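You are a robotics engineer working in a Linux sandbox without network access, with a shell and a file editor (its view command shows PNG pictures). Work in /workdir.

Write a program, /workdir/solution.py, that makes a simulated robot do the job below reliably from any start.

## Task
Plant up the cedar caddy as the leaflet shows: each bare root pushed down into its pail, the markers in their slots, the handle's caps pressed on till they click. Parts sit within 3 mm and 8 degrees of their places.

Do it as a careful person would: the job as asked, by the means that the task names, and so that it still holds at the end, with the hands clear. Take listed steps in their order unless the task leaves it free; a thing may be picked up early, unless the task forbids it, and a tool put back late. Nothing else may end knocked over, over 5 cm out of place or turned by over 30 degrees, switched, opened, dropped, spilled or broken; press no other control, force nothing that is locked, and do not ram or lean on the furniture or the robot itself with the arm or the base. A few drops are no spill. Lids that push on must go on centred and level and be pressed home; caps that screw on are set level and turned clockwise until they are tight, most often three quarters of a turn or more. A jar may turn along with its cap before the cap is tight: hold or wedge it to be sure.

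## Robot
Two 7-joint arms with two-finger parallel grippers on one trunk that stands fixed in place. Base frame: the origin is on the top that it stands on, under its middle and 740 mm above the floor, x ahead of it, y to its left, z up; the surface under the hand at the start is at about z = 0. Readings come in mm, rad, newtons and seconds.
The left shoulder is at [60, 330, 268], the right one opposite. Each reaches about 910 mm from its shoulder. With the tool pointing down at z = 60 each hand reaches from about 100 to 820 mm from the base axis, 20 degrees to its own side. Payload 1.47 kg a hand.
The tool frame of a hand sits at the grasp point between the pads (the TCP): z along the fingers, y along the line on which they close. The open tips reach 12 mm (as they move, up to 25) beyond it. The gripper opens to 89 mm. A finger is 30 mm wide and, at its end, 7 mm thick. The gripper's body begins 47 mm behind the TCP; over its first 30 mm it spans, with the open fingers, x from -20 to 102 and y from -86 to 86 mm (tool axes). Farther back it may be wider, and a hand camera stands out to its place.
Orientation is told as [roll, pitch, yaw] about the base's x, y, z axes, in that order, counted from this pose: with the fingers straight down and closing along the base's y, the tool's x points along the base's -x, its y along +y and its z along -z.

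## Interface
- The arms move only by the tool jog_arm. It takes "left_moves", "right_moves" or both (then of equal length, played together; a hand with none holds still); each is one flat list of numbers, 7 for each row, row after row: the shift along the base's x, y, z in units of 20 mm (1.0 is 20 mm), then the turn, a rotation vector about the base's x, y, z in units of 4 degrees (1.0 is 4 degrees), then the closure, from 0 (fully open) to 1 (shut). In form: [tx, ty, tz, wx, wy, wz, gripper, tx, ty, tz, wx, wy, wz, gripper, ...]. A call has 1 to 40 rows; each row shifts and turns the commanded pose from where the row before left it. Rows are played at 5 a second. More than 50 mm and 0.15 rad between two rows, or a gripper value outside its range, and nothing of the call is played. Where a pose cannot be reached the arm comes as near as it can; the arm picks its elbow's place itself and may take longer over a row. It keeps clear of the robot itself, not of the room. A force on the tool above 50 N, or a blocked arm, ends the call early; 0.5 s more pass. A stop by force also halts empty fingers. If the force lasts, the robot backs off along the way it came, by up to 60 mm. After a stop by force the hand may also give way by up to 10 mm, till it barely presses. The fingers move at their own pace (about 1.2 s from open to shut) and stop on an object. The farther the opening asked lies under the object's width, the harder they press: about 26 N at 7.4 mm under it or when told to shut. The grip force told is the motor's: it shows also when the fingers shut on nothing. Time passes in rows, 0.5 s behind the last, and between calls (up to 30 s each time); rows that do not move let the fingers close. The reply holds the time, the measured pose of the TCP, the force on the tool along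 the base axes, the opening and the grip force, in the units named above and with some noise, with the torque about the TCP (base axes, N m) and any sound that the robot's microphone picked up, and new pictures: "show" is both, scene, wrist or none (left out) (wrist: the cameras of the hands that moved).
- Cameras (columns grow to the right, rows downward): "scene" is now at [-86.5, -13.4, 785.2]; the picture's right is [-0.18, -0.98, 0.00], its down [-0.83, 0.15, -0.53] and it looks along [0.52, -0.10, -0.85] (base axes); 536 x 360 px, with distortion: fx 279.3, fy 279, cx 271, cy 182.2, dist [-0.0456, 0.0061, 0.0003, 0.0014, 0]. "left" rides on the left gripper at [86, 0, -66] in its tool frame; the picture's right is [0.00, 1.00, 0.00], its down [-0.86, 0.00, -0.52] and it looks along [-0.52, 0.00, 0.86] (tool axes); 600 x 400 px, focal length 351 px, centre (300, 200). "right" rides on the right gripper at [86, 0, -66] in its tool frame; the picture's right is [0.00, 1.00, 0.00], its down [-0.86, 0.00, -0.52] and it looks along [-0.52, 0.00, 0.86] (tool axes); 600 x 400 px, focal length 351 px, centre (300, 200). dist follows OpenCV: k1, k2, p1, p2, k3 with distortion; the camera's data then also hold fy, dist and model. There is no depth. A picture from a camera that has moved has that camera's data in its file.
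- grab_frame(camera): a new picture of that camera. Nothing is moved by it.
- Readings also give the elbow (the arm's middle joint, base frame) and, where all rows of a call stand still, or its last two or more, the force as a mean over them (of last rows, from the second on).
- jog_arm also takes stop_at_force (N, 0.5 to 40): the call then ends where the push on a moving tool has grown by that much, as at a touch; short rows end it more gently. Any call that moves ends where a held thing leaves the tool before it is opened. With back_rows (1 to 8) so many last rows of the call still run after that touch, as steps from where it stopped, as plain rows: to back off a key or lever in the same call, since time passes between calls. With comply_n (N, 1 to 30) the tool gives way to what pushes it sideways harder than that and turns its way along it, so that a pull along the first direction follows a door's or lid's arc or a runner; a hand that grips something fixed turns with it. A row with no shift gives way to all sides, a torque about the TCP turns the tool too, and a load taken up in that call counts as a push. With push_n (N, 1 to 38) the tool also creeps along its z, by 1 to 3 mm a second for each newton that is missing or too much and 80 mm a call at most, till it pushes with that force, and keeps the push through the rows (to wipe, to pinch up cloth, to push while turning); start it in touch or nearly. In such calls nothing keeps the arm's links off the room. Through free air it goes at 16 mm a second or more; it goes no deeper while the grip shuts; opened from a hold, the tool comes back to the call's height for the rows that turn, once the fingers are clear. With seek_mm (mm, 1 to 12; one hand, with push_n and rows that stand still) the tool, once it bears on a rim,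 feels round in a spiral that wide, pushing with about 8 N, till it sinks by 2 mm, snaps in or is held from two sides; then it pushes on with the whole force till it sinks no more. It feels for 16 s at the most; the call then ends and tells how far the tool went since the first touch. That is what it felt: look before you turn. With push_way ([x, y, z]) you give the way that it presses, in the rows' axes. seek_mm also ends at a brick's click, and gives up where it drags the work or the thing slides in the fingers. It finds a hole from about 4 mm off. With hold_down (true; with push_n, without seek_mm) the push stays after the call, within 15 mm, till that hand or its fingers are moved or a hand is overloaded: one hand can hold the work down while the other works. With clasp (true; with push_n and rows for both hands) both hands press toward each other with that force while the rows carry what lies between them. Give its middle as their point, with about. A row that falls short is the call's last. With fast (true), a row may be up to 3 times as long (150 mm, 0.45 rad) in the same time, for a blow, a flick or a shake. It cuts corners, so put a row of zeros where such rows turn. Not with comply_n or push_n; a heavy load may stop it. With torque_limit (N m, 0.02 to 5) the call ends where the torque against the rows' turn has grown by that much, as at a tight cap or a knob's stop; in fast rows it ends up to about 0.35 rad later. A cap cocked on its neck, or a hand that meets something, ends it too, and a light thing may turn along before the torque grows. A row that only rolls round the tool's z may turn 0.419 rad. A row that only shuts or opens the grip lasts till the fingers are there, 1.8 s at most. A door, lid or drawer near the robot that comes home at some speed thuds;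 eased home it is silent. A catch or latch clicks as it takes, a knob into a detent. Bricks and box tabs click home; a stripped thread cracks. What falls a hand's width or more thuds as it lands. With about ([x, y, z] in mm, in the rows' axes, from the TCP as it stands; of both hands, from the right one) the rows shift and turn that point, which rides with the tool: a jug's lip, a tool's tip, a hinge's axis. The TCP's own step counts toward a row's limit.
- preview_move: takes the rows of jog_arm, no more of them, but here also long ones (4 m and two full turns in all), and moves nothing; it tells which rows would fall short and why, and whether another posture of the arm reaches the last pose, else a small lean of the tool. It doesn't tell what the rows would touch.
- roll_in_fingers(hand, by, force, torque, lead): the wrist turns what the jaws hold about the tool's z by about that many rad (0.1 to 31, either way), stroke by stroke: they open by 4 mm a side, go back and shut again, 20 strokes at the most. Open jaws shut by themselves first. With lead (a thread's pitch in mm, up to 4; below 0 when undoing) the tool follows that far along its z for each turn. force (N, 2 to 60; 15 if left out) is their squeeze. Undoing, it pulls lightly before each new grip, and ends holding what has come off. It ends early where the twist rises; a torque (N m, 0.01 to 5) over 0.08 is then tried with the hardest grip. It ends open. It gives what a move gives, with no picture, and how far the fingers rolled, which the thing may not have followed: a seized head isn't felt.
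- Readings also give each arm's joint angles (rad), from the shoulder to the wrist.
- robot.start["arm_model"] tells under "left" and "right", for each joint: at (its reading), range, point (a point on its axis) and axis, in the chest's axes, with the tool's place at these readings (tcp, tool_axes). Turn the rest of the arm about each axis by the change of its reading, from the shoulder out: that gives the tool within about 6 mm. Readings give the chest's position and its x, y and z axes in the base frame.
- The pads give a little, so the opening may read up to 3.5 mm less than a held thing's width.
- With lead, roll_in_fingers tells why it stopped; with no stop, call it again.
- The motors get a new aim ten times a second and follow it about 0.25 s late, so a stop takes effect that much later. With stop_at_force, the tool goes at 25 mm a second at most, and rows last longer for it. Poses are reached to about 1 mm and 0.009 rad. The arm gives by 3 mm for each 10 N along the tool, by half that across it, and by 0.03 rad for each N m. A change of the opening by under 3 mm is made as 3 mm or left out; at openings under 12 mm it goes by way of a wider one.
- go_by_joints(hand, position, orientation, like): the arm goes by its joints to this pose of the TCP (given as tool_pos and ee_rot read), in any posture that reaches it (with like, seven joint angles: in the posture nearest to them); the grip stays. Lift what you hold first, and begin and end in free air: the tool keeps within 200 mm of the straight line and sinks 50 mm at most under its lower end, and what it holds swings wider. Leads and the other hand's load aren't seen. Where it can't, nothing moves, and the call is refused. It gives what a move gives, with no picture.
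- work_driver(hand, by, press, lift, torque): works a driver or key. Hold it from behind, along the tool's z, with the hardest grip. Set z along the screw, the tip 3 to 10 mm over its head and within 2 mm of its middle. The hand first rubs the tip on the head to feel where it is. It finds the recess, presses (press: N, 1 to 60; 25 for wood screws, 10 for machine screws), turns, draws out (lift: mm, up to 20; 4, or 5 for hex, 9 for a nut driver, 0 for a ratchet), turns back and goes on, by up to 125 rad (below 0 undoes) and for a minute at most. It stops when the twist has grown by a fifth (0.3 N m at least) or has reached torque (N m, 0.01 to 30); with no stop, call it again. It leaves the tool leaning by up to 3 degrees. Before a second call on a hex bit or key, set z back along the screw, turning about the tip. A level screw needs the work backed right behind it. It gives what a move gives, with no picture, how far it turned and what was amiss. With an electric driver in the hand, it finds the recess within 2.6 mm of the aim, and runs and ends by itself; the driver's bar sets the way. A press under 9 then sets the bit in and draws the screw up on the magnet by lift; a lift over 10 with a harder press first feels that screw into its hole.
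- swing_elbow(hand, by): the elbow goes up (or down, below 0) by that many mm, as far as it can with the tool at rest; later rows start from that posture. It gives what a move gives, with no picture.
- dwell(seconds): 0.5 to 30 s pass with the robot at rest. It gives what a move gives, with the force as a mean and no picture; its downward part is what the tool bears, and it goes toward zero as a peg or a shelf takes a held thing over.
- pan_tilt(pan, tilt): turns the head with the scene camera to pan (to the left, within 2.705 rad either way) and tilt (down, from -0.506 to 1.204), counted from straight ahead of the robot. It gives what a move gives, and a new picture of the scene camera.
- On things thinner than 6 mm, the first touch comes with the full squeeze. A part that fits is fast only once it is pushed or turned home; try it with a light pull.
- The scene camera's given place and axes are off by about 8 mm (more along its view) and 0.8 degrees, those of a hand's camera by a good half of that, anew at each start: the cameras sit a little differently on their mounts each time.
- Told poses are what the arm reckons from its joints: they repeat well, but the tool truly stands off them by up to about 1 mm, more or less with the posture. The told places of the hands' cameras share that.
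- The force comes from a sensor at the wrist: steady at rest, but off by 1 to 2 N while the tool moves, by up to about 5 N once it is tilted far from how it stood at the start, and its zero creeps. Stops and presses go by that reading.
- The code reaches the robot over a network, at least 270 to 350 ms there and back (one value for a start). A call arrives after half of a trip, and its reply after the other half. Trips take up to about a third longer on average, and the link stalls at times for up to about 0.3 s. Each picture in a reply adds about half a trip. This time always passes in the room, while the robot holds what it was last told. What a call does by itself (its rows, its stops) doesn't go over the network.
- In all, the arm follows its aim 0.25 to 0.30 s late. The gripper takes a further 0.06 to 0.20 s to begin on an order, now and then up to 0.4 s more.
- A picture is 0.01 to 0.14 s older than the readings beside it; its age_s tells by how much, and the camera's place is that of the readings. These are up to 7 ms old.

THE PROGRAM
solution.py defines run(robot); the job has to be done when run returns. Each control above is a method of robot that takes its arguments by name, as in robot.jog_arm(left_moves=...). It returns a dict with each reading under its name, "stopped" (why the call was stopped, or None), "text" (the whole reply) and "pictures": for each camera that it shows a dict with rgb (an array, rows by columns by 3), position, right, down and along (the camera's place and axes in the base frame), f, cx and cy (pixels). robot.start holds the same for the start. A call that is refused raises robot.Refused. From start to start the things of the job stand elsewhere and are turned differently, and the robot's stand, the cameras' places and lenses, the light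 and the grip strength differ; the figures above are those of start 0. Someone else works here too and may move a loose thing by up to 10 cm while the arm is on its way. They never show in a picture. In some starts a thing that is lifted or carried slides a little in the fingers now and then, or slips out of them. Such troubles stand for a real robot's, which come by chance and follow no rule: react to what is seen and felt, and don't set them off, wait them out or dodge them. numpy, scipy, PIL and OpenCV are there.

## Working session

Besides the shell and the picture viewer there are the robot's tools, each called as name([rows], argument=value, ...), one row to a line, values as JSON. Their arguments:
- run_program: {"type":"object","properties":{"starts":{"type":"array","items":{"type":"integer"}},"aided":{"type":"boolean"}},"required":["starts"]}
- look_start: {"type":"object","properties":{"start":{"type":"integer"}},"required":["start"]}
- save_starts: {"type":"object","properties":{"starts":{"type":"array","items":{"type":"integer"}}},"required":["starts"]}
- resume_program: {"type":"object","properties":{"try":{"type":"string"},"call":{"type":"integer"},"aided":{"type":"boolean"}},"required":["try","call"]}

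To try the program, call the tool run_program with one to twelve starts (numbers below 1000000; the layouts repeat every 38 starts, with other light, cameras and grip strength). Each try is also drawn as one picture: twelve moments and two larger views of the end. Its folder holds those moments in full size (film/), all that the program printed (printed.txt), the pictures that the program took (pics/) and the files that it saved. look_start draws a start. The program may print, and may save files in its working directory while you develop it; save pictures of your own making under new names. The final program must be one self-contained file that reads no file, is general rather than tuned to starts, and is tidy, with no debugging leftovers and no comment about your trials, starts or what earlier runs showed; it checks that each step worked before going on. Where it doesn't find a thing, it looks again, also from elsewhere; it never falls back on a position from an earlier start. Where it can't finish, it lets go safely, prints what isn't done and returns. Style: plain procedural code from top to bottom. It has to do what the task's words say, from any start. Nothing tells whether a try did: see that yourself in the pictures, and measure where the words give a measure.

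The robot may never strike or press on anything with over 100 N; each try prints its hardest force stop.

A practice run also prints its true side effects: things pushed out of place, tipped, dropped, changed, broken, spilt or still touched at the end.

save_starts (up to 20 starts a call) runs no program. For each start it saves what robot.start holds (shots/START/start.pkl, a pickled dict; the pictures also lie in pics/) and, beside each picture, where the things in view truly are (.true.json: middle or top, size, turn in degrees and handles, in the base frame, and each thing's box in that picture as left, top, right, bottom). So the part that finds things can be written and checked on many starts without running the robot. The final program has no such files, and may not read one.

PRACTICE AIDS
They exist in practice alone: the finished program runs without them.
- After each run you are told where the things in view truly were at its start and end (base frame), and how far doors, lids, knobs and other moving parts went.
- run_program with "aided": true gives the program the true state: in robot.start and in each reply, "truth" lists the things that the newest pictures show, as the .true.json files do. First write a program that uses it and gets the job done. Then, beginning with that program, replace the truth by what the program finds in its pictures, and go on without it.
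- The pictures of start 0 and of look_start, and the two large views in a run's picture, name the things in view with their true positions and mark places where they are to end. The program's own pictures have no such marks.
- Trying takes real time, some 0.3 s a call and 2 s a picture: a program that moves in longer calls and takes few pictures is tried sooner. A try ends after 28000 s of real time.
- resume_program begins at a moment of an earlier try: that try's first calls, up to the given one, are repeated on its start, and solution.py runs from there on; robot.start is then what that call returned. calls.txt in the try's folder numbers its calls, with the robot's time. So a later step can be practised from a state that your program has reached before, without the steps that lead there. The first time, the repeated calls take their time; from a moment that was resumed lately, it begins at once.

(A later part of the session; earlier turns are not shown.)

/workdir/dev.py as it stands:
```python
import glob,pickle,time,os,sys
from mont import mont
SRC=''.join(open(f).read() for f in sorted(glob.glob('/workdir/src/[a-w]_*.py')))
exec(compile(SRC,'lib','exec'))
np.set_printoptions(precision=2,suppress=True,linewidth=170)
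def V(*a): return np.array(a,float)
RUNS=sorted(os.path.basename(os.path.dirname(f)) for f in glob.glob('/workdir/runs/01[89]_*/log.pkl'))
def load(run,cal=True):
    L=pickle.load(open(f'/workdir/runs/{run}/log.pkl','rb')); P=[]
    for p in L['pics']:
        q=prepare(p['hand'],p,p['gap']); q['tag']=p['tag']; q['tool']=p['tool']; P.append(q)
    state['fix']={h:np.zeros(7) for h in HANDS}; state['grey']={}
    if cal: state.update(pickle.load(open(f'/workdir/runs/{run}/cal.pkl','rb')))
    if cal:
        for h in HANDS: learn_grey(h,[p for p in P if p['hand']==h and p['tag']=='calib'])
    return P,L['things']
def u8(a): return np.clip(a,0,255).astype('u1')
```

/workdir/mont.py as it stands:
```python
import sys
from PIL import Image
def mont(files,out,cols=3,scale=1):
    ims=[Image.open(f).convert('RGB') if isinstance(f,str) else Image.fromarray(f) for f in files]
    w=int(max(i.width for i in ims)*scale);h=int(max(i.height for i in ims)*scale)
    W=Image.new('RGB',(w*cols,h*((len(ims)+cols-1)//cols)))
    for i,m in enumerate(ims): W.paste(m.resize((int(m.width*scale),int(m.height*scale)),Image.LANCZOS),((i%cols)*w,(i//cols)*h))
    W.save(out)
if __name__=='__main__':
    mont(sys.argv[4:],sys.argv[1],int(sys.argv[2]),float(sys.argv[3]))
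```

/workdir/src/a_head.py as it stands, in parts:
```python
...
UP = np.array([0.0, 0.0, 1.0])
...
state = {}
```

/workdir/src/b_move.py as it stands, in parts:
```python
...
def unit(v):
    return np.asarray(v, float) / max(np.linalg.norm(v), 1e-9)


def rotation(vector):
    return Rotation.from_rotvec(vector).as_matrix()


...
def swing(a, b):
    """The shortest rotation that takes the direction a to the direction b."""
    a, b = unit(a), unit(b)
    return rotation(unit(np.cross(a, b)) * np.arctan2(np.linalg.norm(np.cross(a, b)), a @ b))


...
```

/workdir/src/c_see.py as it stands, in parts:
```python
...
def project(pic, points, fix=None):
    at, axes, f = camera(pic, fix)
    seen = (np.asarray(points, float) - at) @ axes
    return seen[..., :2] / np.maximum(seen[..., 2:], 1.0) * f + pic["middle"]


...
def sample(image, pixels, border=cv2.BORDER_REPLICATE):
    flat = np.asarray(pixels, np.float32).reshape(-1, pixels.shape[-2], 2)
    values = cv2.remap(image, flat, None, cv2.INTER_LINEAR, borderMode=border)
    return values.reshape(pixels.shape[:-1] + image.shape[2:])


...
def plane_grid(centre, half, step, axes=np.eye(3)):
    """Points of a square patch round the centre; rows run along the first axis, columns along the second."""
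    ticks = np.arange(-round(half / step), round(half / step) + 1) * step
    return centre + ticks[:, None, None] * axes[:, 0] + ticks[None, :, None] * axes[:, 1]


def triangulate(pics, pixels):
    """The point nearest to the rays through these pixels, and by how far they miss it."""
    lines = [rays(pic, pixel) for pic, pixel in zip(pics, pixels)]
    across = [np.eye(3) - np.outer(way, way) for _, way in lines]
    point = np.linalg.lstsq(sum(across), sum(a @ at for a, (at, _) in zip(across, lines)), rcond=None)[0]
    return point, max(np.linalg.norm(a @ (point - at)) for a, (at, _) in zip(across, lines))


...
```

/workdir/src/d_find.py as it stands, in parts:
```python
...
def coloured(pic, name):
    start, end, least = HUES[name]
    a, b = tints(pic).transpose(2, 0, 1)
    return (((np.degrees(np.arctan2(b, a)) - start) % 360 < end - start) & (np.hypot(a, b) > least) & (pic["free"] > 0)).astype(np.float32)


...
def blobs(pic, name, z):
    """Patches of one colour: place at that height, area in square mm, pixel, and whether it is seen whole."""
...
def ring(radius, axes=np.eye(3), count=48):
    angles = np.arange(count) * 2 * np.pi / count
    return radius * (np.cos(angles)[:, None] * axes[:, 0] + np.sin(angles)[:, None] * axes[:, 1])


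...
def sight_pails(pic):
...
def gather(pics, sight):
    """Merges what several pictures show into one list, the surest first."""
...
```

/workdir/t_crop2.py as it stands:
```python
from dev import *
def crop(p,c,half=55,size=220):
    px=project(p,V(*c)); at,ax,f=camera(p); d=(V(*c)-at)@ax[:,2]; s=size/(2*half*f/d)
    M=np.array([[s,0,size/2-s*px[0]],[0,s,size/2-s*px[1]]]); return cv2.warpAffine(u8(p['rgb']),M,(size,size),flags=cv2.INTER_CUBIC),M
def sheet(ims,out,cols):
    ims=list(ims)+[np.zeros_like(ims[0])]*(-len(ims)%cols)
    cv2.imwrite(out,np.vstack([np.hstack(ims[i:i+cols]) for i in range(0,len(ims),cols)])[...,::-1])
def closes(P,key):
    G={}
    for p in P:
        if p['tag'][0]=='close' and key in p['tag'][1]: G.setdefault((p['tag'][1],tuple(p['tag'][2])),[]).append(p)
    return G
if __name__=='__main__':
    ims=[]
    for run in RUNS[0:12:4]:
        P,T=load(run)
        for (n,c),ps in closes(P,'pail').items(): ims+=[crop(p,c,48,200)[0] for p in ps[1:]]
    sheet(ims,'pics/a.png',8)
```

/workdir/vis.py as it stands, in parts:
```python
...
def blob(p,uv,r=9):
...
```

View /workdir/pics/a.png

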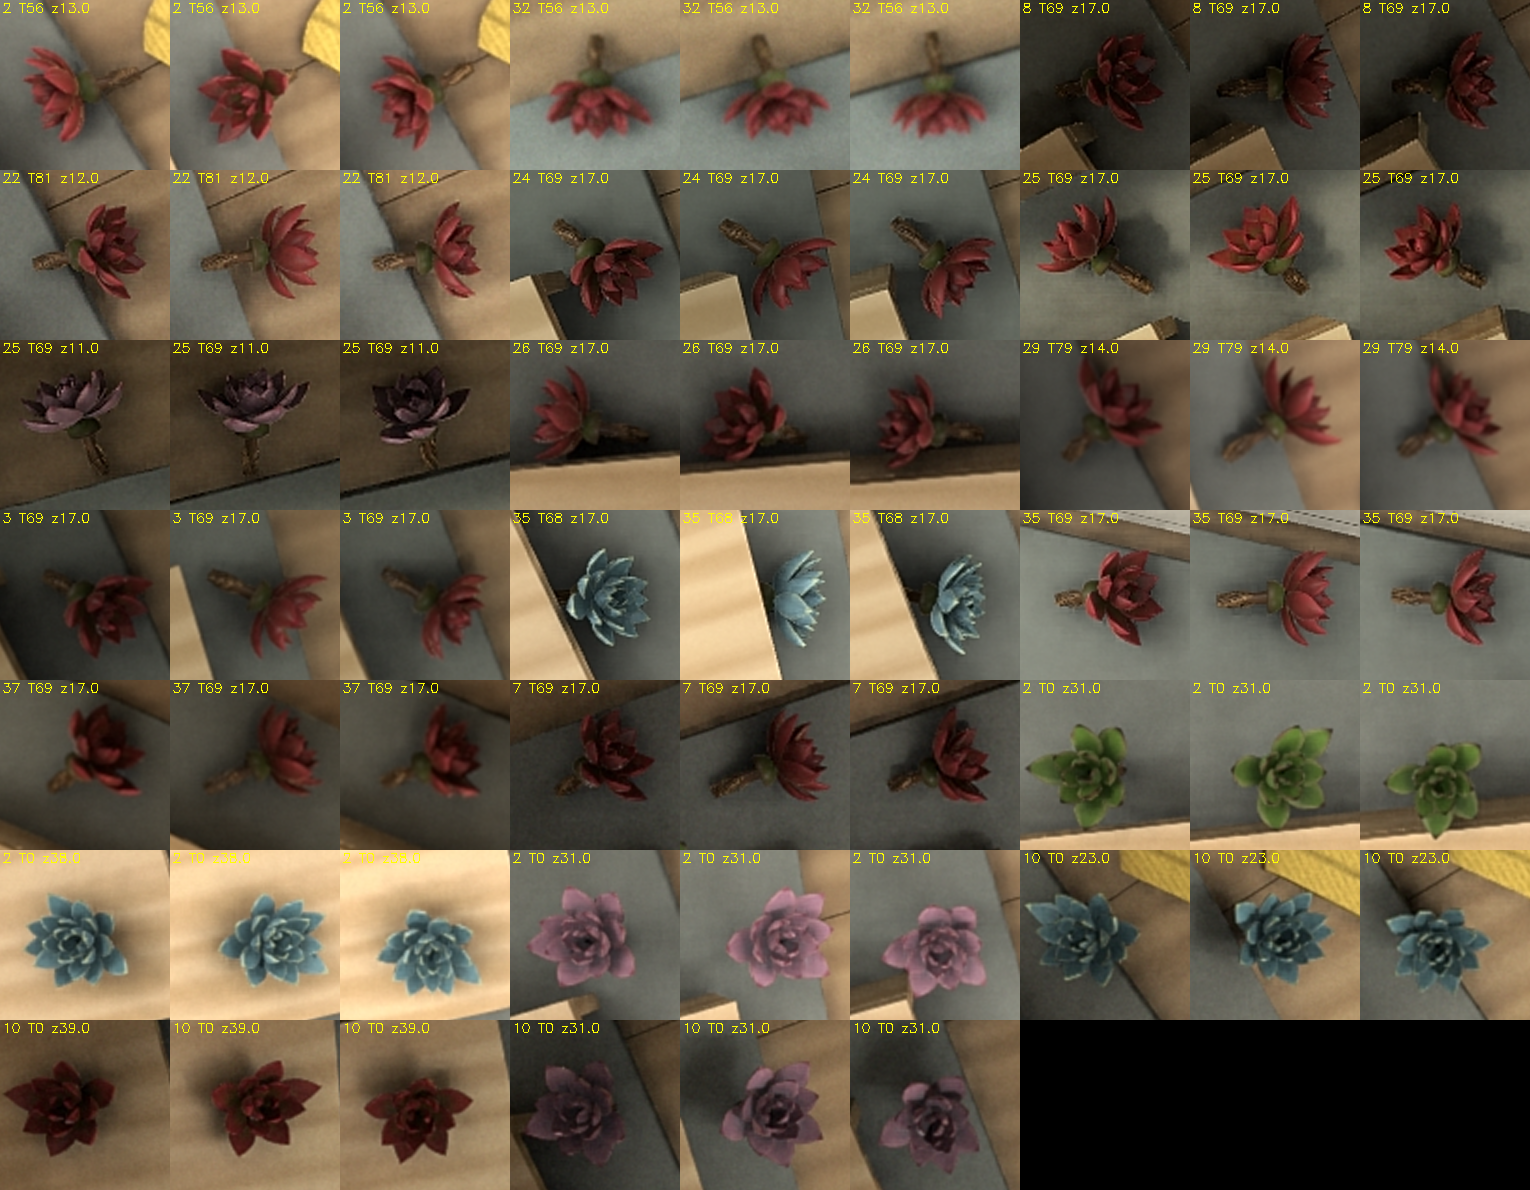

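```bash
cd /workdir; cat > src/e_fit.py <<'E'


# ---------------------------------------------------------------- fitting the parts' shapes

# Turned shapes: (height, radius) along the outside, and flat circles as (height, radius, side they are seen from).
PAIL = {"profile": [(-25, 0), (-25, 20.5), (23, 26.6), (23.5, 27.5), (25, 27.5), (25, 0)], "circles": [(25, 25.6, 1), (19, 4.15, 1)]}
CAP = {"profile": [(-11, 0), (-11, 11), (5, 11), (8, 9.6), (10, 6.5), (11, 0)], "circles": [(-11, 4.1, -1)]}
ROOT = {"profile": [(0, 0), (0, 2.2), (3, 3.2), (18, 3.2), (18.5, 6), (21.5, 7.5), (24, 7)], "circles": []}


def edges(pic):
    """How clearly an edge runs across each pixel, as xx, xy and yy parts: sharp, and spread out."""
    if "edges" not in pic:
        smooth, mean = cv2.GaussianBlur(pic["rgb"], (0, 0), 0.7), cv2.GaussianBlur(pic["rgb"], (0, 0), 1.5) + 12
        mix = np.float32([[0.33, 1.5, 0], [0.33, -1.5, -1.5], [0.33, 0, 1.5]])
        dy, dx = [(slope / mean) @ mix for slope in np.gradient(smooth, axis=(0, 1))]
        parts = np.stack([(dx * dx).sum(2), (dx * dy).sum(2), (dy * dy).sum(2)], 2)
        parts *= (pic["free"] / (cv2.GaussianBlur(parts[..., 0] + parts[..., 2], (0, 0), 2.0) + 0.04 ** 2))[..., None]
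        pic["edges"] = parts, cv2.GaussianBlur(parts, (0, 0), 1.8)
    return pic["edges"]


def outline(pic, shape, at, axes):
    """Short pieces of the shape's outline in this picture: their middles in its own axes, and their runs in pixels."""
    corners = np.array(shape["profile"], float)
    profile = np.concatenate([np.linspace(a, b, 1 + int(abs(b[0] - a[0]) / 2.5), False) for a, b in zip(corners, corners[1:])] + [corners[-1:]])
    circles = [c[:2] for c in shape["circles"] if c[2] * axes[:, 2] @ unit(pic["at"] - at) > 0.15]
    profile = np.concatenate([profile, np.reshape(circles, (-1, 2))])
    nodes = profile[:, :1, None] * UP + profile[:, 1:, None] * ring(1.0, count=40)
    pixels = project(pic, at + nodes @ axes.T)
    n = len(profile) - len(circles)
    upward, around = np.diff(pixels[:n], axis=0), np.roll(pixels, -1, 1) - pixels
    between = around[:n - 1] + around[1:n]
    front = upward[..., 0] * between[..., 1] > upward[..., 1] * between[..., 0]
    lengthwise = front != np.roll(front, 1, 1)
    crosswise = np.zeros(nodes.shape[:2], bool)
    crosswise[1:n - 1], crosswise[n:] = front[1:] != front[:-1], True
    middles = [((nodes[:n - 1] + nodes[1:n]) / 2)[lengthwise], ((nodes + np.roll(nodes, -1, 1)) / 2)[crosswise]]
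    return np.concatenate(middles), np.concatenate([upward[lengthwise], around[crosswise]])


def match(pic, shape, at, axes, places, turned, spread=0):
    """For many poses near one pose: the outline's length that lies on edges, and its whole length in view."""
    points, runs = outline(pic, shape, at, axes)
    pixels = project(pic, places[:, None] + points @ turned.transpose(0, 2, 1))
    xx, xy, yy = sample(edges(pic)[spread], pixels, cv2.BORDER_CONSTANT).transpose(2, 0, 1)
    across = xx * runs[:, 1] ** 2 - 2 * xy * runs[:, 0] * runs[:, 1] + yy * runs[:, 0] ** 2
    return np.sqrt(np.maximum(across, 0)).sum(1) / 1.4, np.linalg.norm(runs, axis=1).sum()


def climb(score, start, spread, rounds=12, count=200):
    """A random search that narrows round its best tries; score(mean, tries, round) rates them all at once."""
    random, mean, cover = np.random.default_rng(1), np.array(start, float), np.diag(np.square(spread))
    for turn in range(rounds):
        tries = np.vstack([mean, random.multivariate_normal(mean, cover, count)])
        values = score(mean, tries, turn)
        best = tries[np.argsort(-values)[:count // 10]]
        cover = 0.3 * cover + 0.7 * (best - (mean + best.mean(0)) / 2).T @ (best - (mean + best.mean(0)) / 2) / len(best)
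        mean = best.mean(0)
    return mean, values.max()


def tilted(axes, tilts):
    """These axes, tilted about their own x and y by pairs of angles in degrees."""
    tilts = np.asarray(tilts, float)
    return axes @ rotation(np.radians(np.concatenate([tilts, 0 * tilts[..., :1]], -1)))


def fit_shape(pics, shape, at, axis, spread_mm, spread_deg, rounds=12, count=200):
    """Place and axis at which a shape's outline best lies on the edges of all pictures, and how well."""
    axes = swing(UP, axis)

    def score(mean, tries, turn):
        found = [match(pic, shape, mean[:3], tilted(axes, mean[3:]), tries[:, :3], tilted(axes, tries[:, 3:]), turn < 3) for pic in pics]
        return sum(on_edges for on_edges, _ in found) / sum(length for _, length in found)

    best, value = climb(score, [*at, 0, 0], [spread_mm] * 3 + [spread_deg] * 2, rounds, count)
    return best[:3], tilted(axes, best[3:])[:, 2], value
E
cat > t_fit.py <<'E'
from t_crop2 import *
import dev
def draw(p,shape,at,axis,half,size=200,c=None):
    im,M=crop(p,at if c is None else c,half,size); A=swing(UP,axis); pts,_=outline(p,shape,at,A); px=project(p,at+pts@A.T)@M[:,:2].T+M[:,2]
    for x,y in px: cv2.circle(im,(int(round(x)),int(round(y))),0,(255,0,255),-1)
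    return im
if __name__=='__main__':
  ims=[]
  for run in RUNS:
    P,T=load(run); out=[]
    for (n,c),ps in closes(P,'pail').items():
        t=[t for t in T if tuple(t['centre'])==c][0]; t0=time.time()
        S=[min(sight_pails(p) or [dict(at=V(0,0,0))],key=lambda s:np.linalg.norm(s['at']-c)) for p in ps]
        h,miss=triangulate(ps,[project(p,s['at']) for p,s in zip(ps,S)])
        at,ax,v=max([fit_shape(ps,PAIL,h-19*a,a,1,5) for a in [UP]],key=lambda r:r[2])
        out.append(f"{(at-c).round(1)} T{t['tilt']}/{np.degrees(np.arccos(ax[2])):.0f} {v:.2f} m{miss:.1f}")
        if t['tilt']>3 or run==RUNS[0]: ims+=[draw(p,PAIL,at,ax,42) for p in ps[1:]]
    print(run[9:],*out,f'{time.time()-t0:.1f}s')
  sheet(ims[:24],'pics/a.png',8)
E
timeout 550 python -u t_fit.py
```

```text
2 [-1.1 -0.2  0.8] T19/22 0.74 m0.5 [-1.7 -0.2  0.6] T0/2 0.76 m0.5 [-0.7 -0.2  2. ] T0/3 0.72 m0.4 [-1.7 -0.5  0.9] T0/2 0.73 m0.1 0.7s
32 [ 0.4 -0.2  1. ] T0/2 0.73 m0.6 [0.2 0.4 0.7] T0/2 0.75 m0.6 [0.8 0.3 1.8] T0/3 0.73 m0.5 [ 0.3 -0.5  1.9] T0/3 0.73 m0.6 0.6s
8 [-13.7 -12.1  71.3] T0/9 0.31 m51.3 [ 0.6 -0.2  2.2] T0/3 0.73 m0.5 [0.6 0.4 0.9] T0/3 0.68 m0.6 [ 0.3 -0.2  1.2] T16/17 0.74 m0.3 0.6s
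10 [-0.1  1.6 -0.7] T15/15 0.72 m0.8 [-0.9  0.8  0.3] T0/1 0.74 m0.6 [0.4 1.  1.5] T0/3 0.71 m0.3 [-0.3  1.1 -0.1] T0/2 0.73 m0.6 0.6s
22 [ 0.6 -0.2  1.8] T0/2 0.74 m0.4 [ 0.3 -0.3  1.3] T0/2 0.76 m0.2 [ 0.6 -0.5  1.6] T0/3 0.74 m0.4 [ 0.2 -0.4  1.5] T0/2 0.73 m0.3 0.6s
24 [ 0.2 -0.1  0.6] T0/2 0.74 m0.6 [-0.7 -0.6 -0.1] T0/1 0.76 m0.3 [0.4 0.1 1.3] T0/3 0.72 m0.5 [-0.3 -0.3 -0.2] T0/1 0.73 m0.6 0.6s
25 [-0.1 -0.3  1.4] T0/3 0.73 m0.6 [-1.1 -0.2  0.1] T0/2 0.75 m0.5 [0.2 0.5 1.4] T0/3 0.73 m0.5 [ 0.2 -0.   1.9] T0/3 0.73 m0.4 0.5s
26 [0.2 0.1 1.5] T0/3 0.73 m0.5 [-0.6  0.2 -0.2] T0/2 0.75 m0.4 [-0.  -0.1  0.8] T0/3 0.70 m0.2 [0.4 0.3 0.4] T19/22 0.73 m0.3 0.5s
29 [0.7 0.3 1.2] T0/3 0.74 m0.2 [0.3 1.  0.3] T0/2 0.76 m0.6 [0.6 0.1 0.9] T0/3 0.73 m0.4 [ 0.4 -0.2 -0.4] T22/24 0.71 m0.5 0.5s
3 [-0.8 -0.3 -0.5] T19/21 0.76 m0.4 [-1.5 -0.7 -0.5] T0/1 0.76 m0.8 [-0.  -0.7  1.4] T0/3 0.73 m0.4 [-0.3 -0.4 -0.5] T18/19 0.72 m0.4 0.6s
35 [ 0.3 -0.1  2.3] T0/3 0.74 m0.3 [0.3 0.2 2. ] T0/2 0.76 m0.2 [0.1 0.4 1.6] T0/3 0.71 m0.5 [-0.2  0.2  1.2] T0/2 0.73 m0.4 0.6s
37 [0.3 0.5 2.2] T0/3 0.74 m0.4 [-0.1  0.2  0.5] T0/2 0.78 m0.5 [0.6 0.5 1.9] T0/3 0.72 m0.5 [0.1 0.2 1.1] T0/2 0.73 m0.4 0.7s
7 [-0.3  0.4  0.4] T15/17 0.73 m0.2 [ 0.2 -0.2  1.5] T0/1 0.74 m0.4 [-0.   0.4  1.7] T0/3 0.71 m0.5 [-0.8  0.3  0.7] T0/2 0.72 m0.4 0.5s
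```

View /workdir/pics/a.png

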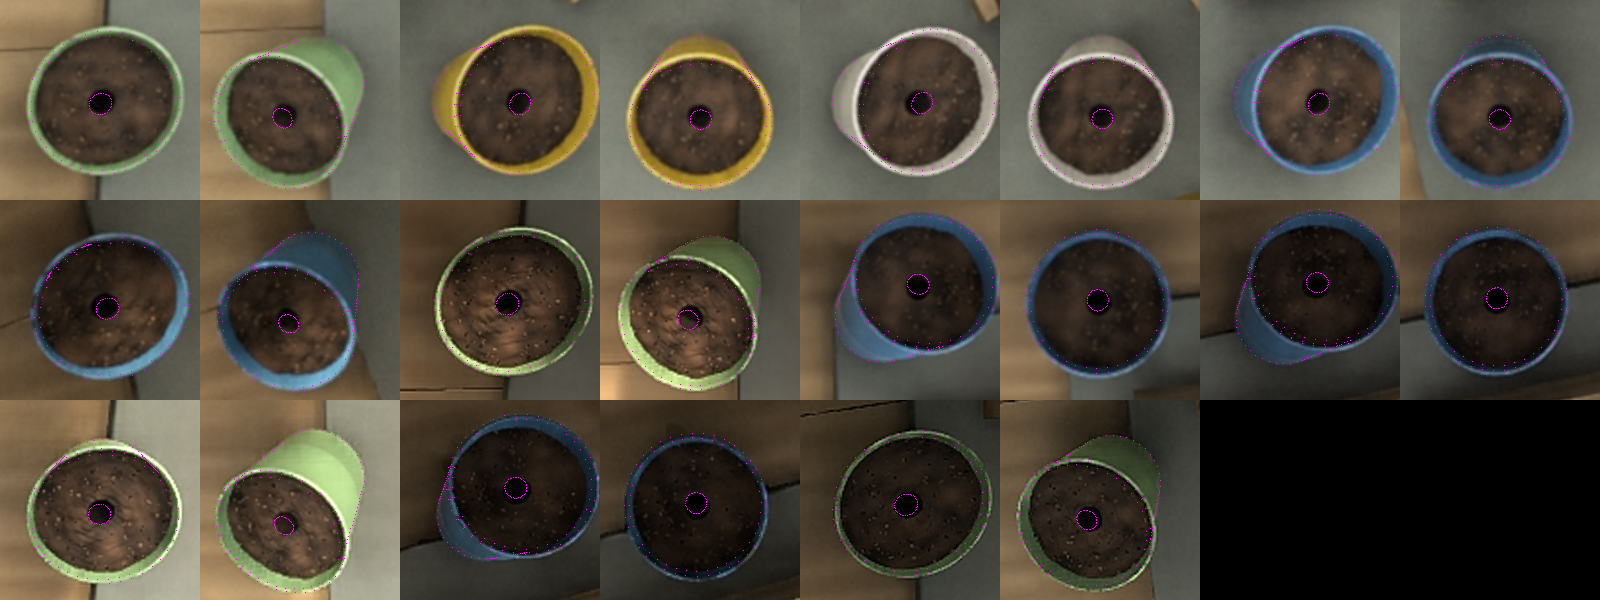

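```bash
cd /workdir; cat > t_dim.py <<'E'
from t_fit import *
from scipy.optimize import minimize
D=[]
for run in RUNS[1:12:2]:
    P,T=load(run); fx=dict(state['fix'])
    for (n,c),ps in closes(P,'pail').items():
        t=[t for t in T if tuple(t['centre'])==c][0]
        if t['tilt']==0:
            at,ax,v=fit_shape(ps,PAIL,V(*c),UP,1,.01); D.append((ps,at,fx))
def shape(x): return {"profile": [(-25, 0), (-25, x[0]), (x[1], x[2]), (x[1]+.5, x[3]), (25, x[3]), (25, 0)], "circles": [(25, x[4], 1), (x[5], x[6], 1)]}
G=np.array(np.meshgrid([-.4,0,.4],[-.4,0,.4],np.arange(-2,2.1,.5))).reshape(3,-1).T
def f(x):
    s=0
    for ps,at,fx in D:
        state['fix']=fx; r=[match(p,shape(x),at,np.eye(3),at+G,np.eye(3)[None]) for p in ps]; s+=(sum(a for a,b in r)/sum(b for a,b in r)).max()
    return s/len(D)
x=V(20.5,23,26.6,27.5,25.6,19,4.15); b=f(x); print(b)
for st in (.6,.3,.3,.15):
    for i in range(7):
        for d in (st,-st):
            while True:
                y=x.copy(); y[i]+=d; v=f(y)
                if v>b+1e-4: x,b=y,v
                else: break
    print(x,b)
E
timeout 550 python -u t_dim.py
```

```text
0.7176631002375278
[21.1  24.8  26.6  26.9  26.8  16.6   4.75] 0.8648229837727632
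[21.7  24.5  26.6  26.9  26.8  16.3   4.75] 0.872162044481643
[21.7  24.5  26.6  26.9  26.8  16.3   4.75] 0.872162044481643
[21.7  24.5  26.6  26.9  26.95 16.3   4.75] 0.8724728168609651
```

```bash
cd /workdir; sed -i 's/^PAIL = .*/PAIL = {"profile": [(-25, 0), (-25, 21.7), (25, 27.0), (25, 0)], "circles": [(16.5, 4.6, 1)]}/' src/e_fit.py; timeout 550 python -u t_fit.py
```

```text
2 [-1.3  0.3  0.6] T19/20 0.80 m0.5 [-1.7 -0.2  0.6] T0/1 0.83 m0.5 [-1.5  0.   2.3] T0/2 0.85 m0.4 [-1.8 -0.4  0.8] T0/1 0.80 m0.1 0.6s
32 [ 0.1 -0.2  1.2] T0/1 0.84 m0.6 [-0.  -0.1  0.3] T0/1 0.87 m0.6 [0.  0.3 1.9] T0/1 0.86 m0.5 [ 0.3 -0.1  1.2] T0/0 0.81 m0.6 0.5s
8 [-18.3 -17.   71.7] T0/10 0.33 m51.3 [-0.1  0.2 -0.2] T0/2 0.85 m0.5 [0.2 0.6 2. ] T0/2 0.86 m0.6 [0.1 0.3 1.1] T16/16 0.85 m0.3 0.5s
10 [-0.5  1.6  0.3] T15/15 0.85 m0.8 [-0.3  0.8  0.6] T0/1 0.86 m0.6 [-0.2  0.9  2.2] T0/1 0.92 m0.3 [-0.4  0.9  0.7] T0/1 0.87 m0.6 0.5s
22 [-0.1 -0.4  1.2] T0/1 0.84 m0.4 [ 0.  -0.3  0.4] T0/1 0.87 m0.2 [ 0.7 -0.2  2.6] T0/1 0.90 m0.4 [ 0.  -0.2  0.8] T0/1 0.85 m0.3 0.6s
24 [-0.4 -0.4  0.3] T0/1 0.85 m0.6 [-0.3 -0.3  0.2] T0/1 0.88 m0.3 [-0.3 -0.1  1.7] T0/1 0.84 m0.5 [-0.3 -0.2  0.2] T0/0 0.86 m0.6 0.5s
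25 [-0.6 -0.1  1.8] T0/1 0.84 m0.6 [-0.7 -0.2  0.8] T0/1 0.85 m0.5 [-0.1 -0.4  1.7] T0/2 0.88 m0.5 [-0.7 -0.2  0.7] T0/1 0.85 m0.4 0.5s
26 [0.3 0.4 0.9] T0/2 0.81 m0.5 [-0.5  0.3  0.1] T0/1 0.84 m0.4 [-0.4  0.5  1.5] T0/2 0.85 m0.2 [0.6 0.2 0.1] T19/20 0.89 m0.3 0.5s
29 [0.7 0.7 0.4] T0/2 0.80 m0.2 [ 0.3  0.6 -0.5] T0/0 0.85 m0.6 [0.2 0.7 1.6] T0/1 0.89 m0.4 [ 0.4 -0.1 -0.4] T22/23 0.90 m0.5 0.5s
3 [-1.4 -0.1 -0.9] T19/20 0.87 m0.4 [-1.3 -0.9  0.5] T0/1 0.85 m0.8 [-0.9 -0.5  1.5] T0/1 0.92 m0.4 [-0.6 -0.3  0.8] T18/19 0.90 m0.4 0.5s
35 [-0.5  0.3  2.2] T0/1 0.83 m0.3 [-0.2 -0.   1. ] T0/1 0.84 m0.2 [-0.3  0.2  2.2] T0/1 0.86 m0.5 [-0.4 -0.   0.7] T0/0 0.84 m0.4 0.5s
37 [-0.5  0.2  2. ] T0/1 0.85 m0.4 [-0.3  0.3  0.9] T0/0 0.86 m0.5 [-0.3  0.2  1.9] T0/1 0.92 m0.5 [-0.6  0.2  0.7] T0/1 0.86 m0.4 0.6s
7 [-0.6  0.5  0.9] T15/15 0.85 m0.2 [-0.7  0.4  1.4] T0/1 0.88 m0.4 [-0.4  0.8  2.4] T0/1 0.93 m0.5 [-0.9  0.5  1.4] T0/0 0.87 m0.4 0.6s
```

```bash
cd /workdir; sed -i 's/^PAIL = .*/PAIL = {"profile": [(-42, 0), (-42, 21.7), (8.5, 27.0), (8.5, 0)], "circles": [(0, 4.6, 1)]}/' src/e_fit.py; cat >> src/e_fit.py <<'E'


def direction(azimuth, tilt):
    azimuth, tilt = np.radians([azimuth, tilt])
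    return np.array([np.cos(azimuth) * np.sin(tilt), np.sin(azimuth) * np.sin(tilt), np.cos(tilt)])


def nearest_blobs(pics, colour, at, least):
    """In each picture the patch of this colour that lies nearest to a place, and the middle that they agree on."""
    seen = []
    for pic in pics:
        near = [blob for blob in blobs(pic, colour, at[2]) if blob["area"] > least and np.linalg.norm(blob["at"] - at) < 32]
        if near:
            seen.append((pic, max(near, key=lambda blob: blob["area"])))
    if len(seen) < 2:
        return seen, None
    middle, miss = triangulate([pic for pic, _ in seen], [blob["pixel"] for _, blob in seen])
    return seen, middle if miss < 7 else None


def fit_pail(pics, at):
    """The mouth of the hole in the soil, and the pail's axis."""
    fits = [fit_shape(pics, PAIL, at + UP * up, UP, 3, 7) for up in (-5, 3)]
    hole, axis, clear = fit_shape(pics, PAIL, *max(fits, key=lambda fit: fit[2])[:2], 1, 5)
    return {"at": hole, "axis": axis, "clear": clear} if clear > 0.6 else None


def fit_cap(pics, at):
    """The cap's middle and its axis, from the bore to the dome."""
    seen, middle = nearest_blobs(pics, "cap", at, 100)
    if middle is None:
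        return None
    pics = [pic for pic, _ in seen]
    axes = [UP] + [direction(azimuth, tilt) for azimuth in range(0, 360, 30) for tilt in (35, 90, 125)] + [-UP]
    rough = sorted((fit_shape(pics, CAP, middle, axis, 1, 5, 4, 60) for axis in axes), key=lambda fit: -fit[2])
    fits = [fit_shape(pics, CAP, place, axis, 1, 6) for place, axis, _ in rough[:4]] + [fit_shape(pics, CAP, middle, UP, 1.5, 0.01)]
    middle, axis, clear = max(fits, key=lambda fit: fit[2] + 0.03 * (fit[1][2] > 0.9999))
    return {"at": middle, "axis": axis, "clear": clear} if clear > 0.5 else None
E
cat > t_fit2.py <<'E'
from t_fit import *
ims=[]
for run in RUNS:
    P,T=load(run); out=[]
    if 'p' in sys.argv[1]:
      for (n,c),ps in closes(P,'pail').items():
        t=[t for t in T if tuple(t['centre'])==c][0]; t0=time.time()
        g=[s for s in gather(ps,sight_pails) if s['colour'] in n][0]; f=fit_pail(ps,g['at'])
        out.append(f"{(f['at']-16.5*f['axis']-c).round(1)} T{t['tilt']}/{np.degrees(np.arccos(f['axis'][2])):.0f} {f['clear']:.2f} w{g['weight']:.1f}" if f else 'NONE')
    else:
      for (n,c),ps in closes(P,'wooden cap').items():
        t=[t for t in T if tuple(t['centre'])==c][0]; t0=time.time()
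        f=fit_cap(ps,V(c[0]+3,c[1]-3,15))
        out.append(f"{(f['at']-c).round(1)} T{t['tilt']}/{np.degrees(np.arccos(f['axis'][2])):.0f} {f['clear']:.2f}" if f else 'NONE')
        if f and (t['tilt']>3 or run in RUNS[2:6]): ims+=[draw(p,CAP,f['at'],f['axis'],20,170) for p in ps]
    print(run[9:],*out,f'{time.time()-t0:.1f}s')
if ims: sheet(ims[:27],'pics/a.png',9)
E
timeout 550 python -u t_fit2.py p > /tmp/p.txt 2>&1 & timeout 550 python -u t_fit2.py c; wait; cat /tmp/p.txt
```

```text
2 [-0.7 -0.5  0.7] T122/123 0.92 [-1.3 -0.3  0. ] T0/0 0.90 0.5s
32 NONE NONE 0.0s
8 [-0.4 -0.1  0.3] T0/0 0.86 [0.8 0.7 0.1] T0/0 0.85 0.4s
10 [0.6 1.  0.7] T90/89 0.88 [-0.4  1.1  0.5] T0/0 0.96 0.5s
22 [ 0.4 -0.6  0.5] T0/0 1.01 [ 0.5 -0.8  0.5] T0/0 1.02 0.4s
24 [ 0.5 -0.2  0.8] T0/0 1.02 [ 0.4 -0.4  0.7] T0/0 1.05 0.5s
25 [-0.6 -0.5  0.7] T0/0 1.04 [-0.3  0.5 -0. ] T0/0 1.04 0.4s
26 [-0.8  0.2 -0.3] T0/0 0.96 [-0.1  1.   0.5] T0/0 0.92 0.4s
29 [ 1.2  2.3 -0.9] T0/0 0.92 [ 0.9  2.9 -1. ] T0/0 0.88 0.4s
3 [-0.8 -1.5  0.7] T0/0 0.84 [-0.4 -1.5  0.5] T0/0 0.93 0.4s
35 [0.7 0.8 0.8] T0/0 1.00 [1.1 0.6 1.1] T0/0 0.93 0.4s
37 [-0.2  0.4  0.4] T0/0 0.75 [0.1 0.1 0.4] T0/0 0.99 0.5s
7 [-0.8  0.7  0.3] T0/0 0.93 [-0.8  0.5  0.1] T0/0 0.98 0.4s
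2 [-1.2  0.5  0.4] T19/20 0.80 w2.2 [-1.8 -0.2  0.7] T0/1 0.83 w2.3 [-1.6  0.   2.4] T0/1 0.85 w2.3 [-1.8 -0.4  0.8] T0/1 0.79 w2.3 0.7s
32 [ 0.1 -0.2  1.3] T0/1 0.83 w2.3 [-0.  -0.1  0.3] T0/1 0.86 w2.3 [0.  0.3 2. ] T0/1 0.86 w2.9 [ 0.4 -0.2  1.6] T0/1 0.81 w2.2 0.5s
8 [-0.4  0.7  1.7] T0/2 0.79 w1.0 NONE [0.1 0.6 2.1] T0/1 0.86 w2.9 [0.  0.3 1.3] T16/16 0.84 w3.0 0.5s
10 [-0.5  1.7  0.2] T15/15 0.85 w2.3 [-0.3  0.8  0.7] T0/1 0.85 w2.2 [-0.2  0.9  2.3] T0/1 0.91 w2.8 [-0.5  0.9  0.8] T0/1 0.86 w2.4 0.6s
22 [-0.2 -0.4  1.1] T0/1 0.83 w2.2 [ 0.  -0.3  0.3] T0/1 0.86 w2.3 [ 0.7 -0.2  2.6] T0/1 0.90 w2.3 [-0.  -0.3  0.9] T0/1 0.84 w2.2 0.6s
24 [-0.4 -0.3  0.3] T0/1 0.84 w2.4 [-0.3 -0.3  0.2] T0/1 0.88 w2.2 [-0.3 -0.2  1.7] T0/1 0.84 w2.5 [-0.4 -0.2  0.3] T0/0 0.85 w2.2 0.5s
25 [-0.6 -0.   1.9] T0/1 0.84 w2.2 [-0.7 -0.2  0.9] T0/1 0.85 w2.3 [-0.1 -0.4  1.8] T0/2 0.88 w3.2 [-0.7 -0.2  0.7] T0/1 0.84 w2.6 0.5s
26 [0.2 0.4 0.9] T0/2 0.81 w2.4 [-0.5  0.3  0.1] T0/1 0.84 w2.2 [0.1 0.  2.4] T0/1 0.86 w2.6 [0.7 0.2 0.2] T19/20 0.88 w2.9 0.5s
29 [0.7 0.7 0.5] T0/2 0.80 w2.3 [ 0.2  0.7 -0.4] T0/0 0.84 w2.3 [0.2 0.7 1.7] T0/1 0.88 w2.6 [ 0.5  0.  -0. ] T22/23 0.90 w3.3 0.5s
3 [-1.5 -0.  -0.9] T19/19 0.87 w1.9 [-1.3 -0.9  0.5] T0/1 0.85 w2.2 [-0.9 -0.5  1.6] T0/1 0.92 w3.1 [-0.5 -0.4  0.8] T18/19 0.89 w3.0 0.5s
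35 [-0.5  0.3  2.3] T0/1 0.82 w2.5 [-0.3 -0.   1.1] T0/1 0.84 w2.3 [-0.4  0.2  2.2] T0/1 0.86 w2.7 [-0.4 -0.   0.8] T0/1 0.83 w2.9 0.5s
37 [-0.5  0.1  2. ] T0/1 0.85 w2.2 [-0.4  0.3  0.9] T0/0 0.85 w1.9 [-0.3  0.2  1.9] T0/1 0.92 w2.6 [-0.6  0.2  0.8] T0/1 0.85 w3.1 0.6s
7 [-0.6  0.5  0.9] T15/14 0.85 w3.1 [-0.7  0.4  1.5] T0/1 0.87 w2.2 [-0.4  0.8  2.5] T0/1 0.93 w3.2 [-0.9  0.5  1.4] T0/1 0.87 w2.7 0.5s
```

View /workdir/pics/a.png

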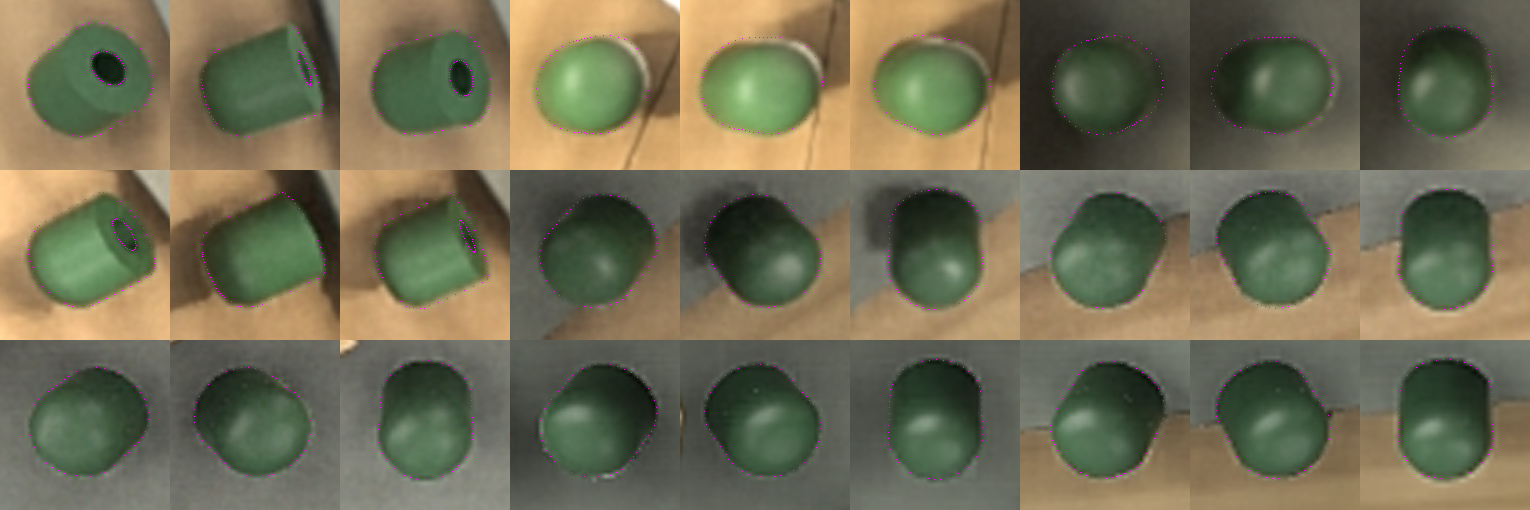

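```bash
cd /workdir; cat > t_fit3.py <<'E'
from t_fit import *
R={}
for run in RUNS:
    P,T=load(run); out=[]
    for (n,c),ps in closes(P,'rosette').items():
        t=[t for t in T if tuple(t['centre'])==c][0]; col=[k for k in('pale','blue','red','pink') if k in n][0]
        seen,m=nearest_blobs(ps,col,V(c[0],c[1],30),150)
        if m is None: print('NONE',run,n,len(seen)); continue
        if t['tilt']==0: R.setdefault(col,[]).append([*(m-c+V(0,0,23)),np.mean([b['area'] for _,b in seen]),*t['size'],t['yaw']])
        else: print(run[9:],col,t['tilt'],c,m,t['yaw'],t['size'],np.mean([b['area'] for _,b in seen]).round())
for k,v in R.items(): print(k); print(np.array(v)[:7])
E
python t_fit3.py
```

```text
2 red 56 (346.0, -489.0, 13.0) [ 346.88 -479.83   21.26] 139.0 [43.0, 35.0, 46.0] 519.0
32 red 56 (527.0, -478.0, 13.0) [ 518.   -477.48   20.88] -129.0 [43.0, 35.0, 46.0] 448.0
8 red 69 (469.0, -557.0, 17.0) [ 467.08 -566.95   22.34] -42.0 [43.0, 35.0, 46.0] 512.0
22 red 81 (452.0, -501.0, 12.0) [ 449.44 -513.1    15.8 ] -23.0 [43.0, 35.0, 46.0] 492.0
24 red 69 (461.0, -460.0, 17.0) [ 451.89 -466.26   21.81] -77.0 [43.0, 35.0, 46.0] 477.0
25 red 69 (493.0, -529.0, 17.0) [ 503.11 -524.2    20.71] 92.0 [43.0, 35.0, 46.0] 504.0
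25 pink 69 (554.0, -459.0, 11.0) [ 563.85 -458.29   15.67] -138.0 [40.0, 42.0, 45.0] 451.0
26 red 69 (425.0, -360.0, 17.0) [ 428.51 -348.56   22.1 ] 138.0 [43.0, 35.0, 46.0] 501.0
29 red 79 (404.0, -485.0, 14.0) [ 408.2  -495.08   16.89] 13.0 [43.0, 35.0, 46.0] 480.0
3 red 69 (433.0, -473.0, 17.0) [ 423.27 -481.55   20.85] -70.0 [43.0, 35.0, 46.0] 454.0
35 blue 68 (404.0, -448.0, 17.0) [ 400.83 -456.59   23.61] 144.0 [41.0, 39.0, 45.0] 498.0
35 red 69 (509.0, -229.0, 17.0) [ 511.83 -238.95   21.86] -6.0 [43.0, 35.0, 46.0] 491.0
37 red 69 (501.0, -134.0, 17.0) [ 511.16 -140.5    22.19] 33.0 [43.0, 35.0, 46.0] 496.0
7 red 69 (508.0, -475.0, 17.0) [ 508.73 -484.99   22.07] -13.0 [43.0, 35.0, 46.0] 507.0
pale
[[  -2.46    2.05   37.65  894.04   38.     43.     45.     44.  ]
 [  -1.98    0.32   36.54  881.61   38.     43.     45.     66.  ]
 [   3.62    0.09   37.56  842.36   38.     43.     45.    -90.  ]
 [   0.64    3.19   37.51  898.66   38.     43.     45.     -7.  ]
 [   0.12    1.55   37.53  883.15   38.     43.     45.      2.  ]
 [  -0.84   -2.44   37.44  875.29   38.     43.     45.    145.  ]
 [   2.13   -0.42   37.17  906.09   38.     43.     45.   -116.  ]]
blue
[[  -2.48   -1.3    38.16  884.85   41.     39.     45.    -90.  ]
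 [  -1.98   -0.3    37.09  925.55   41.     39.     45.   -119.  ]
 [   0.19    2.92   37.65  930.82   41.     39.     45.    159.  ]
 [   2.6     3.14   37.35  873.74   41.     39.     45.     68.  ]
 [  -0.93   -0.92   37.37  928.68   41.     39.     45.   -148.  ]
 [  -0.75   -2.16   37.93  876.47   41.     39.     45.    -90.  ]
 [   0.17    2.26   36.46  971.4    41.     39.     45.    118.  ]]
pink
[[  -1.43   -1.11   36.6  1128.35   40.     42.     45.      7.  ]
 [   1.91   -2.5    36.89 1128.36   40.     42.     45.     19.  ]
 [   0.68    1.86   37.1  1133.22   40.     42.     45.   -135.  ]
 [  -1.7     2.28   36.18 1087.39   40.     42.     45.   -122.  ]
 [  -1.06   -0.53   37.31 1040.21   40.     42.     45.    -90.  ]
 [  -0.17   -1.17   36.85 1102.94   40.     42.     45.    -30.  ]
 [   2.37    0.69   36.76 1144.98   40.     42.     45.     61.  ]]
red
[[  1.19   3.47  36.96 912.49  43.    35.    46.   -90.  ]]
```

```bash
cd /workdir; cat >> src/e_fit.py <<'E'


def root_match(pic, colour, tip, axes, tips, turned, spread=0):
    """As match, for a rosette's root and collar; the collar's colour counts too, and the crown hides them."""
    on_edges, length = match(pic, ROOT, tip, axes, tips, turned, spread)
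    collar = project(pic, tips[:, None] + (21 * UP + ring(4.0, count=8)) @ turned.transpose(0, 2, 1))
    stem = project(pic, tips[:, None] + np.linspace(2, 16, 6)[:, None] * UP @ turned.transpose(0, 2, 1))
    hidden = sample(masked(pic, colour), stem).mean(1)
    return on_edges / length * (1 - hidden) + 0.25 * sample(masked(pic, "collar"), collar).mean(1)


def masked(pic, colour):
    if colour not in pic:
        pic[colour] = cv2.GaussianBlur(coloured(pic, colour), (0, 0), 0.8)
    return pic[colour]


def crown_match(seen, middles, turned):
    """How much better the crowns' patches fill a flat bowl than the room over and under it."""
    inside = np.concatenate([ring(14, count=12), ring(7, count=6) - 7 * UP, ring(5, count=4) + 4 * UP])
    outside = np.concatenate([ring(15, count=10) - 13 * UP, ring(14, count=10) + 11 * UP])
    total = 0
    for pic, blob in seen:
        patch = cv2.GaussianBlur(blob["mask"].astype(np.float32), (0, 0), 1.5)
        shares = [sample(patch, project(pic, middles[:, None] + points @ turned.transpose(0, 2, 1))).mean(1) for points in (inside, outside)]
        total = total + shares[0] - shares[1]
    return total / len(seen)


def fit_rosette(pics, at, colour):
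    """The tip of the root, the axis from there to the crown, and points of the crown at its widest."""
    seen, middle = nearest_blobs(pics, colour, at, 200)
    if middle is None or not 5 < middle[2] < 95:
        return None
    tip, axis, clear = middle - CROWN * UP, UP, 1.0
    if middle[2] < 31:
        def search(axis, rounds, count):
            axes = swing(UP, axis)

            def score(mean, tries, turn):
                turned, now = tilted(axes, tries[:, 3:]), tilted(axes, mean[3:])
                tips = tries[:, :3] - CROWN * turned[:, :, 2]
                roots = [root_match(pic, colour, mean[:3] - CROWN * now[:, 2], now, tips, turned, turn < 3) for pic, _ in seen]
                drift = np.linalg.norm(tries[:, :3] - middle - 1.5 * turned[:, :, 2], axis=1)
                afloat = np.maximum(np.abs(tips[:, 2] - 6) - 7, 0)
                return np.mean(roots, 0) + crown_match(seen, tries[:, :3], turned) - (drift / 9) ** 2 - (afloat / 8) ** 2

            best, value = climb(score, [*(middle + 1.5 * axis), 0, 0], [1.2, 1.2, 1.2, 8, 8], rounds, count)
            return best[:3], tilted(axes, best[3:])[:, 2], value

        rough = sorted((search(direction(azimuth, 69), 4, 80) for azimuth in range(0, 360, 20)), key=lambda fit: -fit[2])
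        centre, axis, clear = max((search(fit[1], 12, 200) for fit in rough[:3]), key=lambda fit: fit[2])
        tip = centre - CROWN * axis
    disc = np.concatenate([plane_grid(tip + h * axis, 27, 0.5, swing(UP, axis)).reshape(-1, 3) for h in (CROWN - 1, CROWN + 1, CROWN + 3)])
    disc = disc[np.linalg.norm(np.cross(disc - tip, axis), axis=1) < (27 if axis[2] > 0.9 else 23)]
    shares = [sample(blob["mask"].astype(np.float32), project(pic, disc[None]))[0] for pic, blob in seen]
    return {"at": tip + CROWN * axis, "axis": axis, "clear": clear, "leaves": disc[np.min(shares, 0) > 0.5]}
E
sed -i 's/^ROOT = \(.*\)/ROOT = \1\nCROWN = 37.2/' src/e_fit.py
cat > t_fit3.py <<'E'
from t_fit import *
ims=[]
for run in RUNS:
    P,T=load(run); out=[]
    for (n,c),ps in closes(P,'rosette').items():
        t=[t for t in T if tuple(t['centre'])==c][0]; col=[k for k in('pale','blue','red','pink') if k in n][0]; t0=time.time()
        if t['tilt']==0: continue
        f=fit_rosette(ps,V(c[0],c[1],30),col); a=f['axis']; tip=f['at']-CROWN*a; s=unit(np.cross(UP,a)); e=(f['leaves']-f['at'])@s
        print(run[9:],col,'T',t['tilt'],round(np.degrees(np.arccos(a[2]))),'az',round((np.degrees(np.arctan2(a[1],a[0]))-t['yaw'])%360-360),'tipz',tip[2].round(1),'cz',f['at'][2].round(1),f"{f['clear']:.2f}",e.min().round(1),e.max().round(1),f'{time.time()-t0:.1f}s')
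        ims+=[draw(p,ROOT,tip,a,34,170,V(*c)) for p in ps]
sheet(ims,'pics/a.png',9)
E
python t_fit3.py
```

```text
2 red T 56 75 az -54 tipz 12.3 cz 22.2 1.30 -15.8 17.4 0.7s
32 red T 56 60 az -60 tipz 3.6 cz 22.1 1.53 -15.7 17.8 0.7s
8 red T 69 74 az -67 tipz 13.1 cz 23.6 1.46 -15.6 17.4 0.6s
22 red T 81 82 az -80 tipz 11.5 cz 16.6 1.45 -15.0 17.4 0.6s
24 red T 69 73 az -68 tipz 11.8 cz 22.7 1.60 -15.0 17.8 0.6s
25 red T 69 75 az -67 tipz 11.7 cz 21.5 1.46 -16.2 16.9 0.6s
25 pink T 69 82 az -220 tipz 10.2 cz 15.6 1.19 -14.3 14.4 0.6s
26 red T 69 74 az -65 tipz 13.2 cz 23.1 1.37 -16.6 17.1 0.6s
29 red T 79 82 az -90 tipz 11.7 cz 16.7 1.50 -18.3 22.8 0.6s
3 red T 69 74 az -67 tipz 12.0 cz 22.0 1.48 -14.8 18.2 0.6s
35 blue T 68 73 az -251 tipz 13.1 cz 23.8 1.07 -16.8 17.0 0.6s
35 red T 69 74 az -67 tipz 12.5 cz 22.9 1.44 -15.8 17.0 0.6s
37 red T 69 75 az -68 tipz 12.9 cz 22.8 1.46 -17.3 16.9 0.6s
7 red T 69 74 az -68 tipz 12.3 cz 22.7 1.37 -16.0 17.2 0.6s
```

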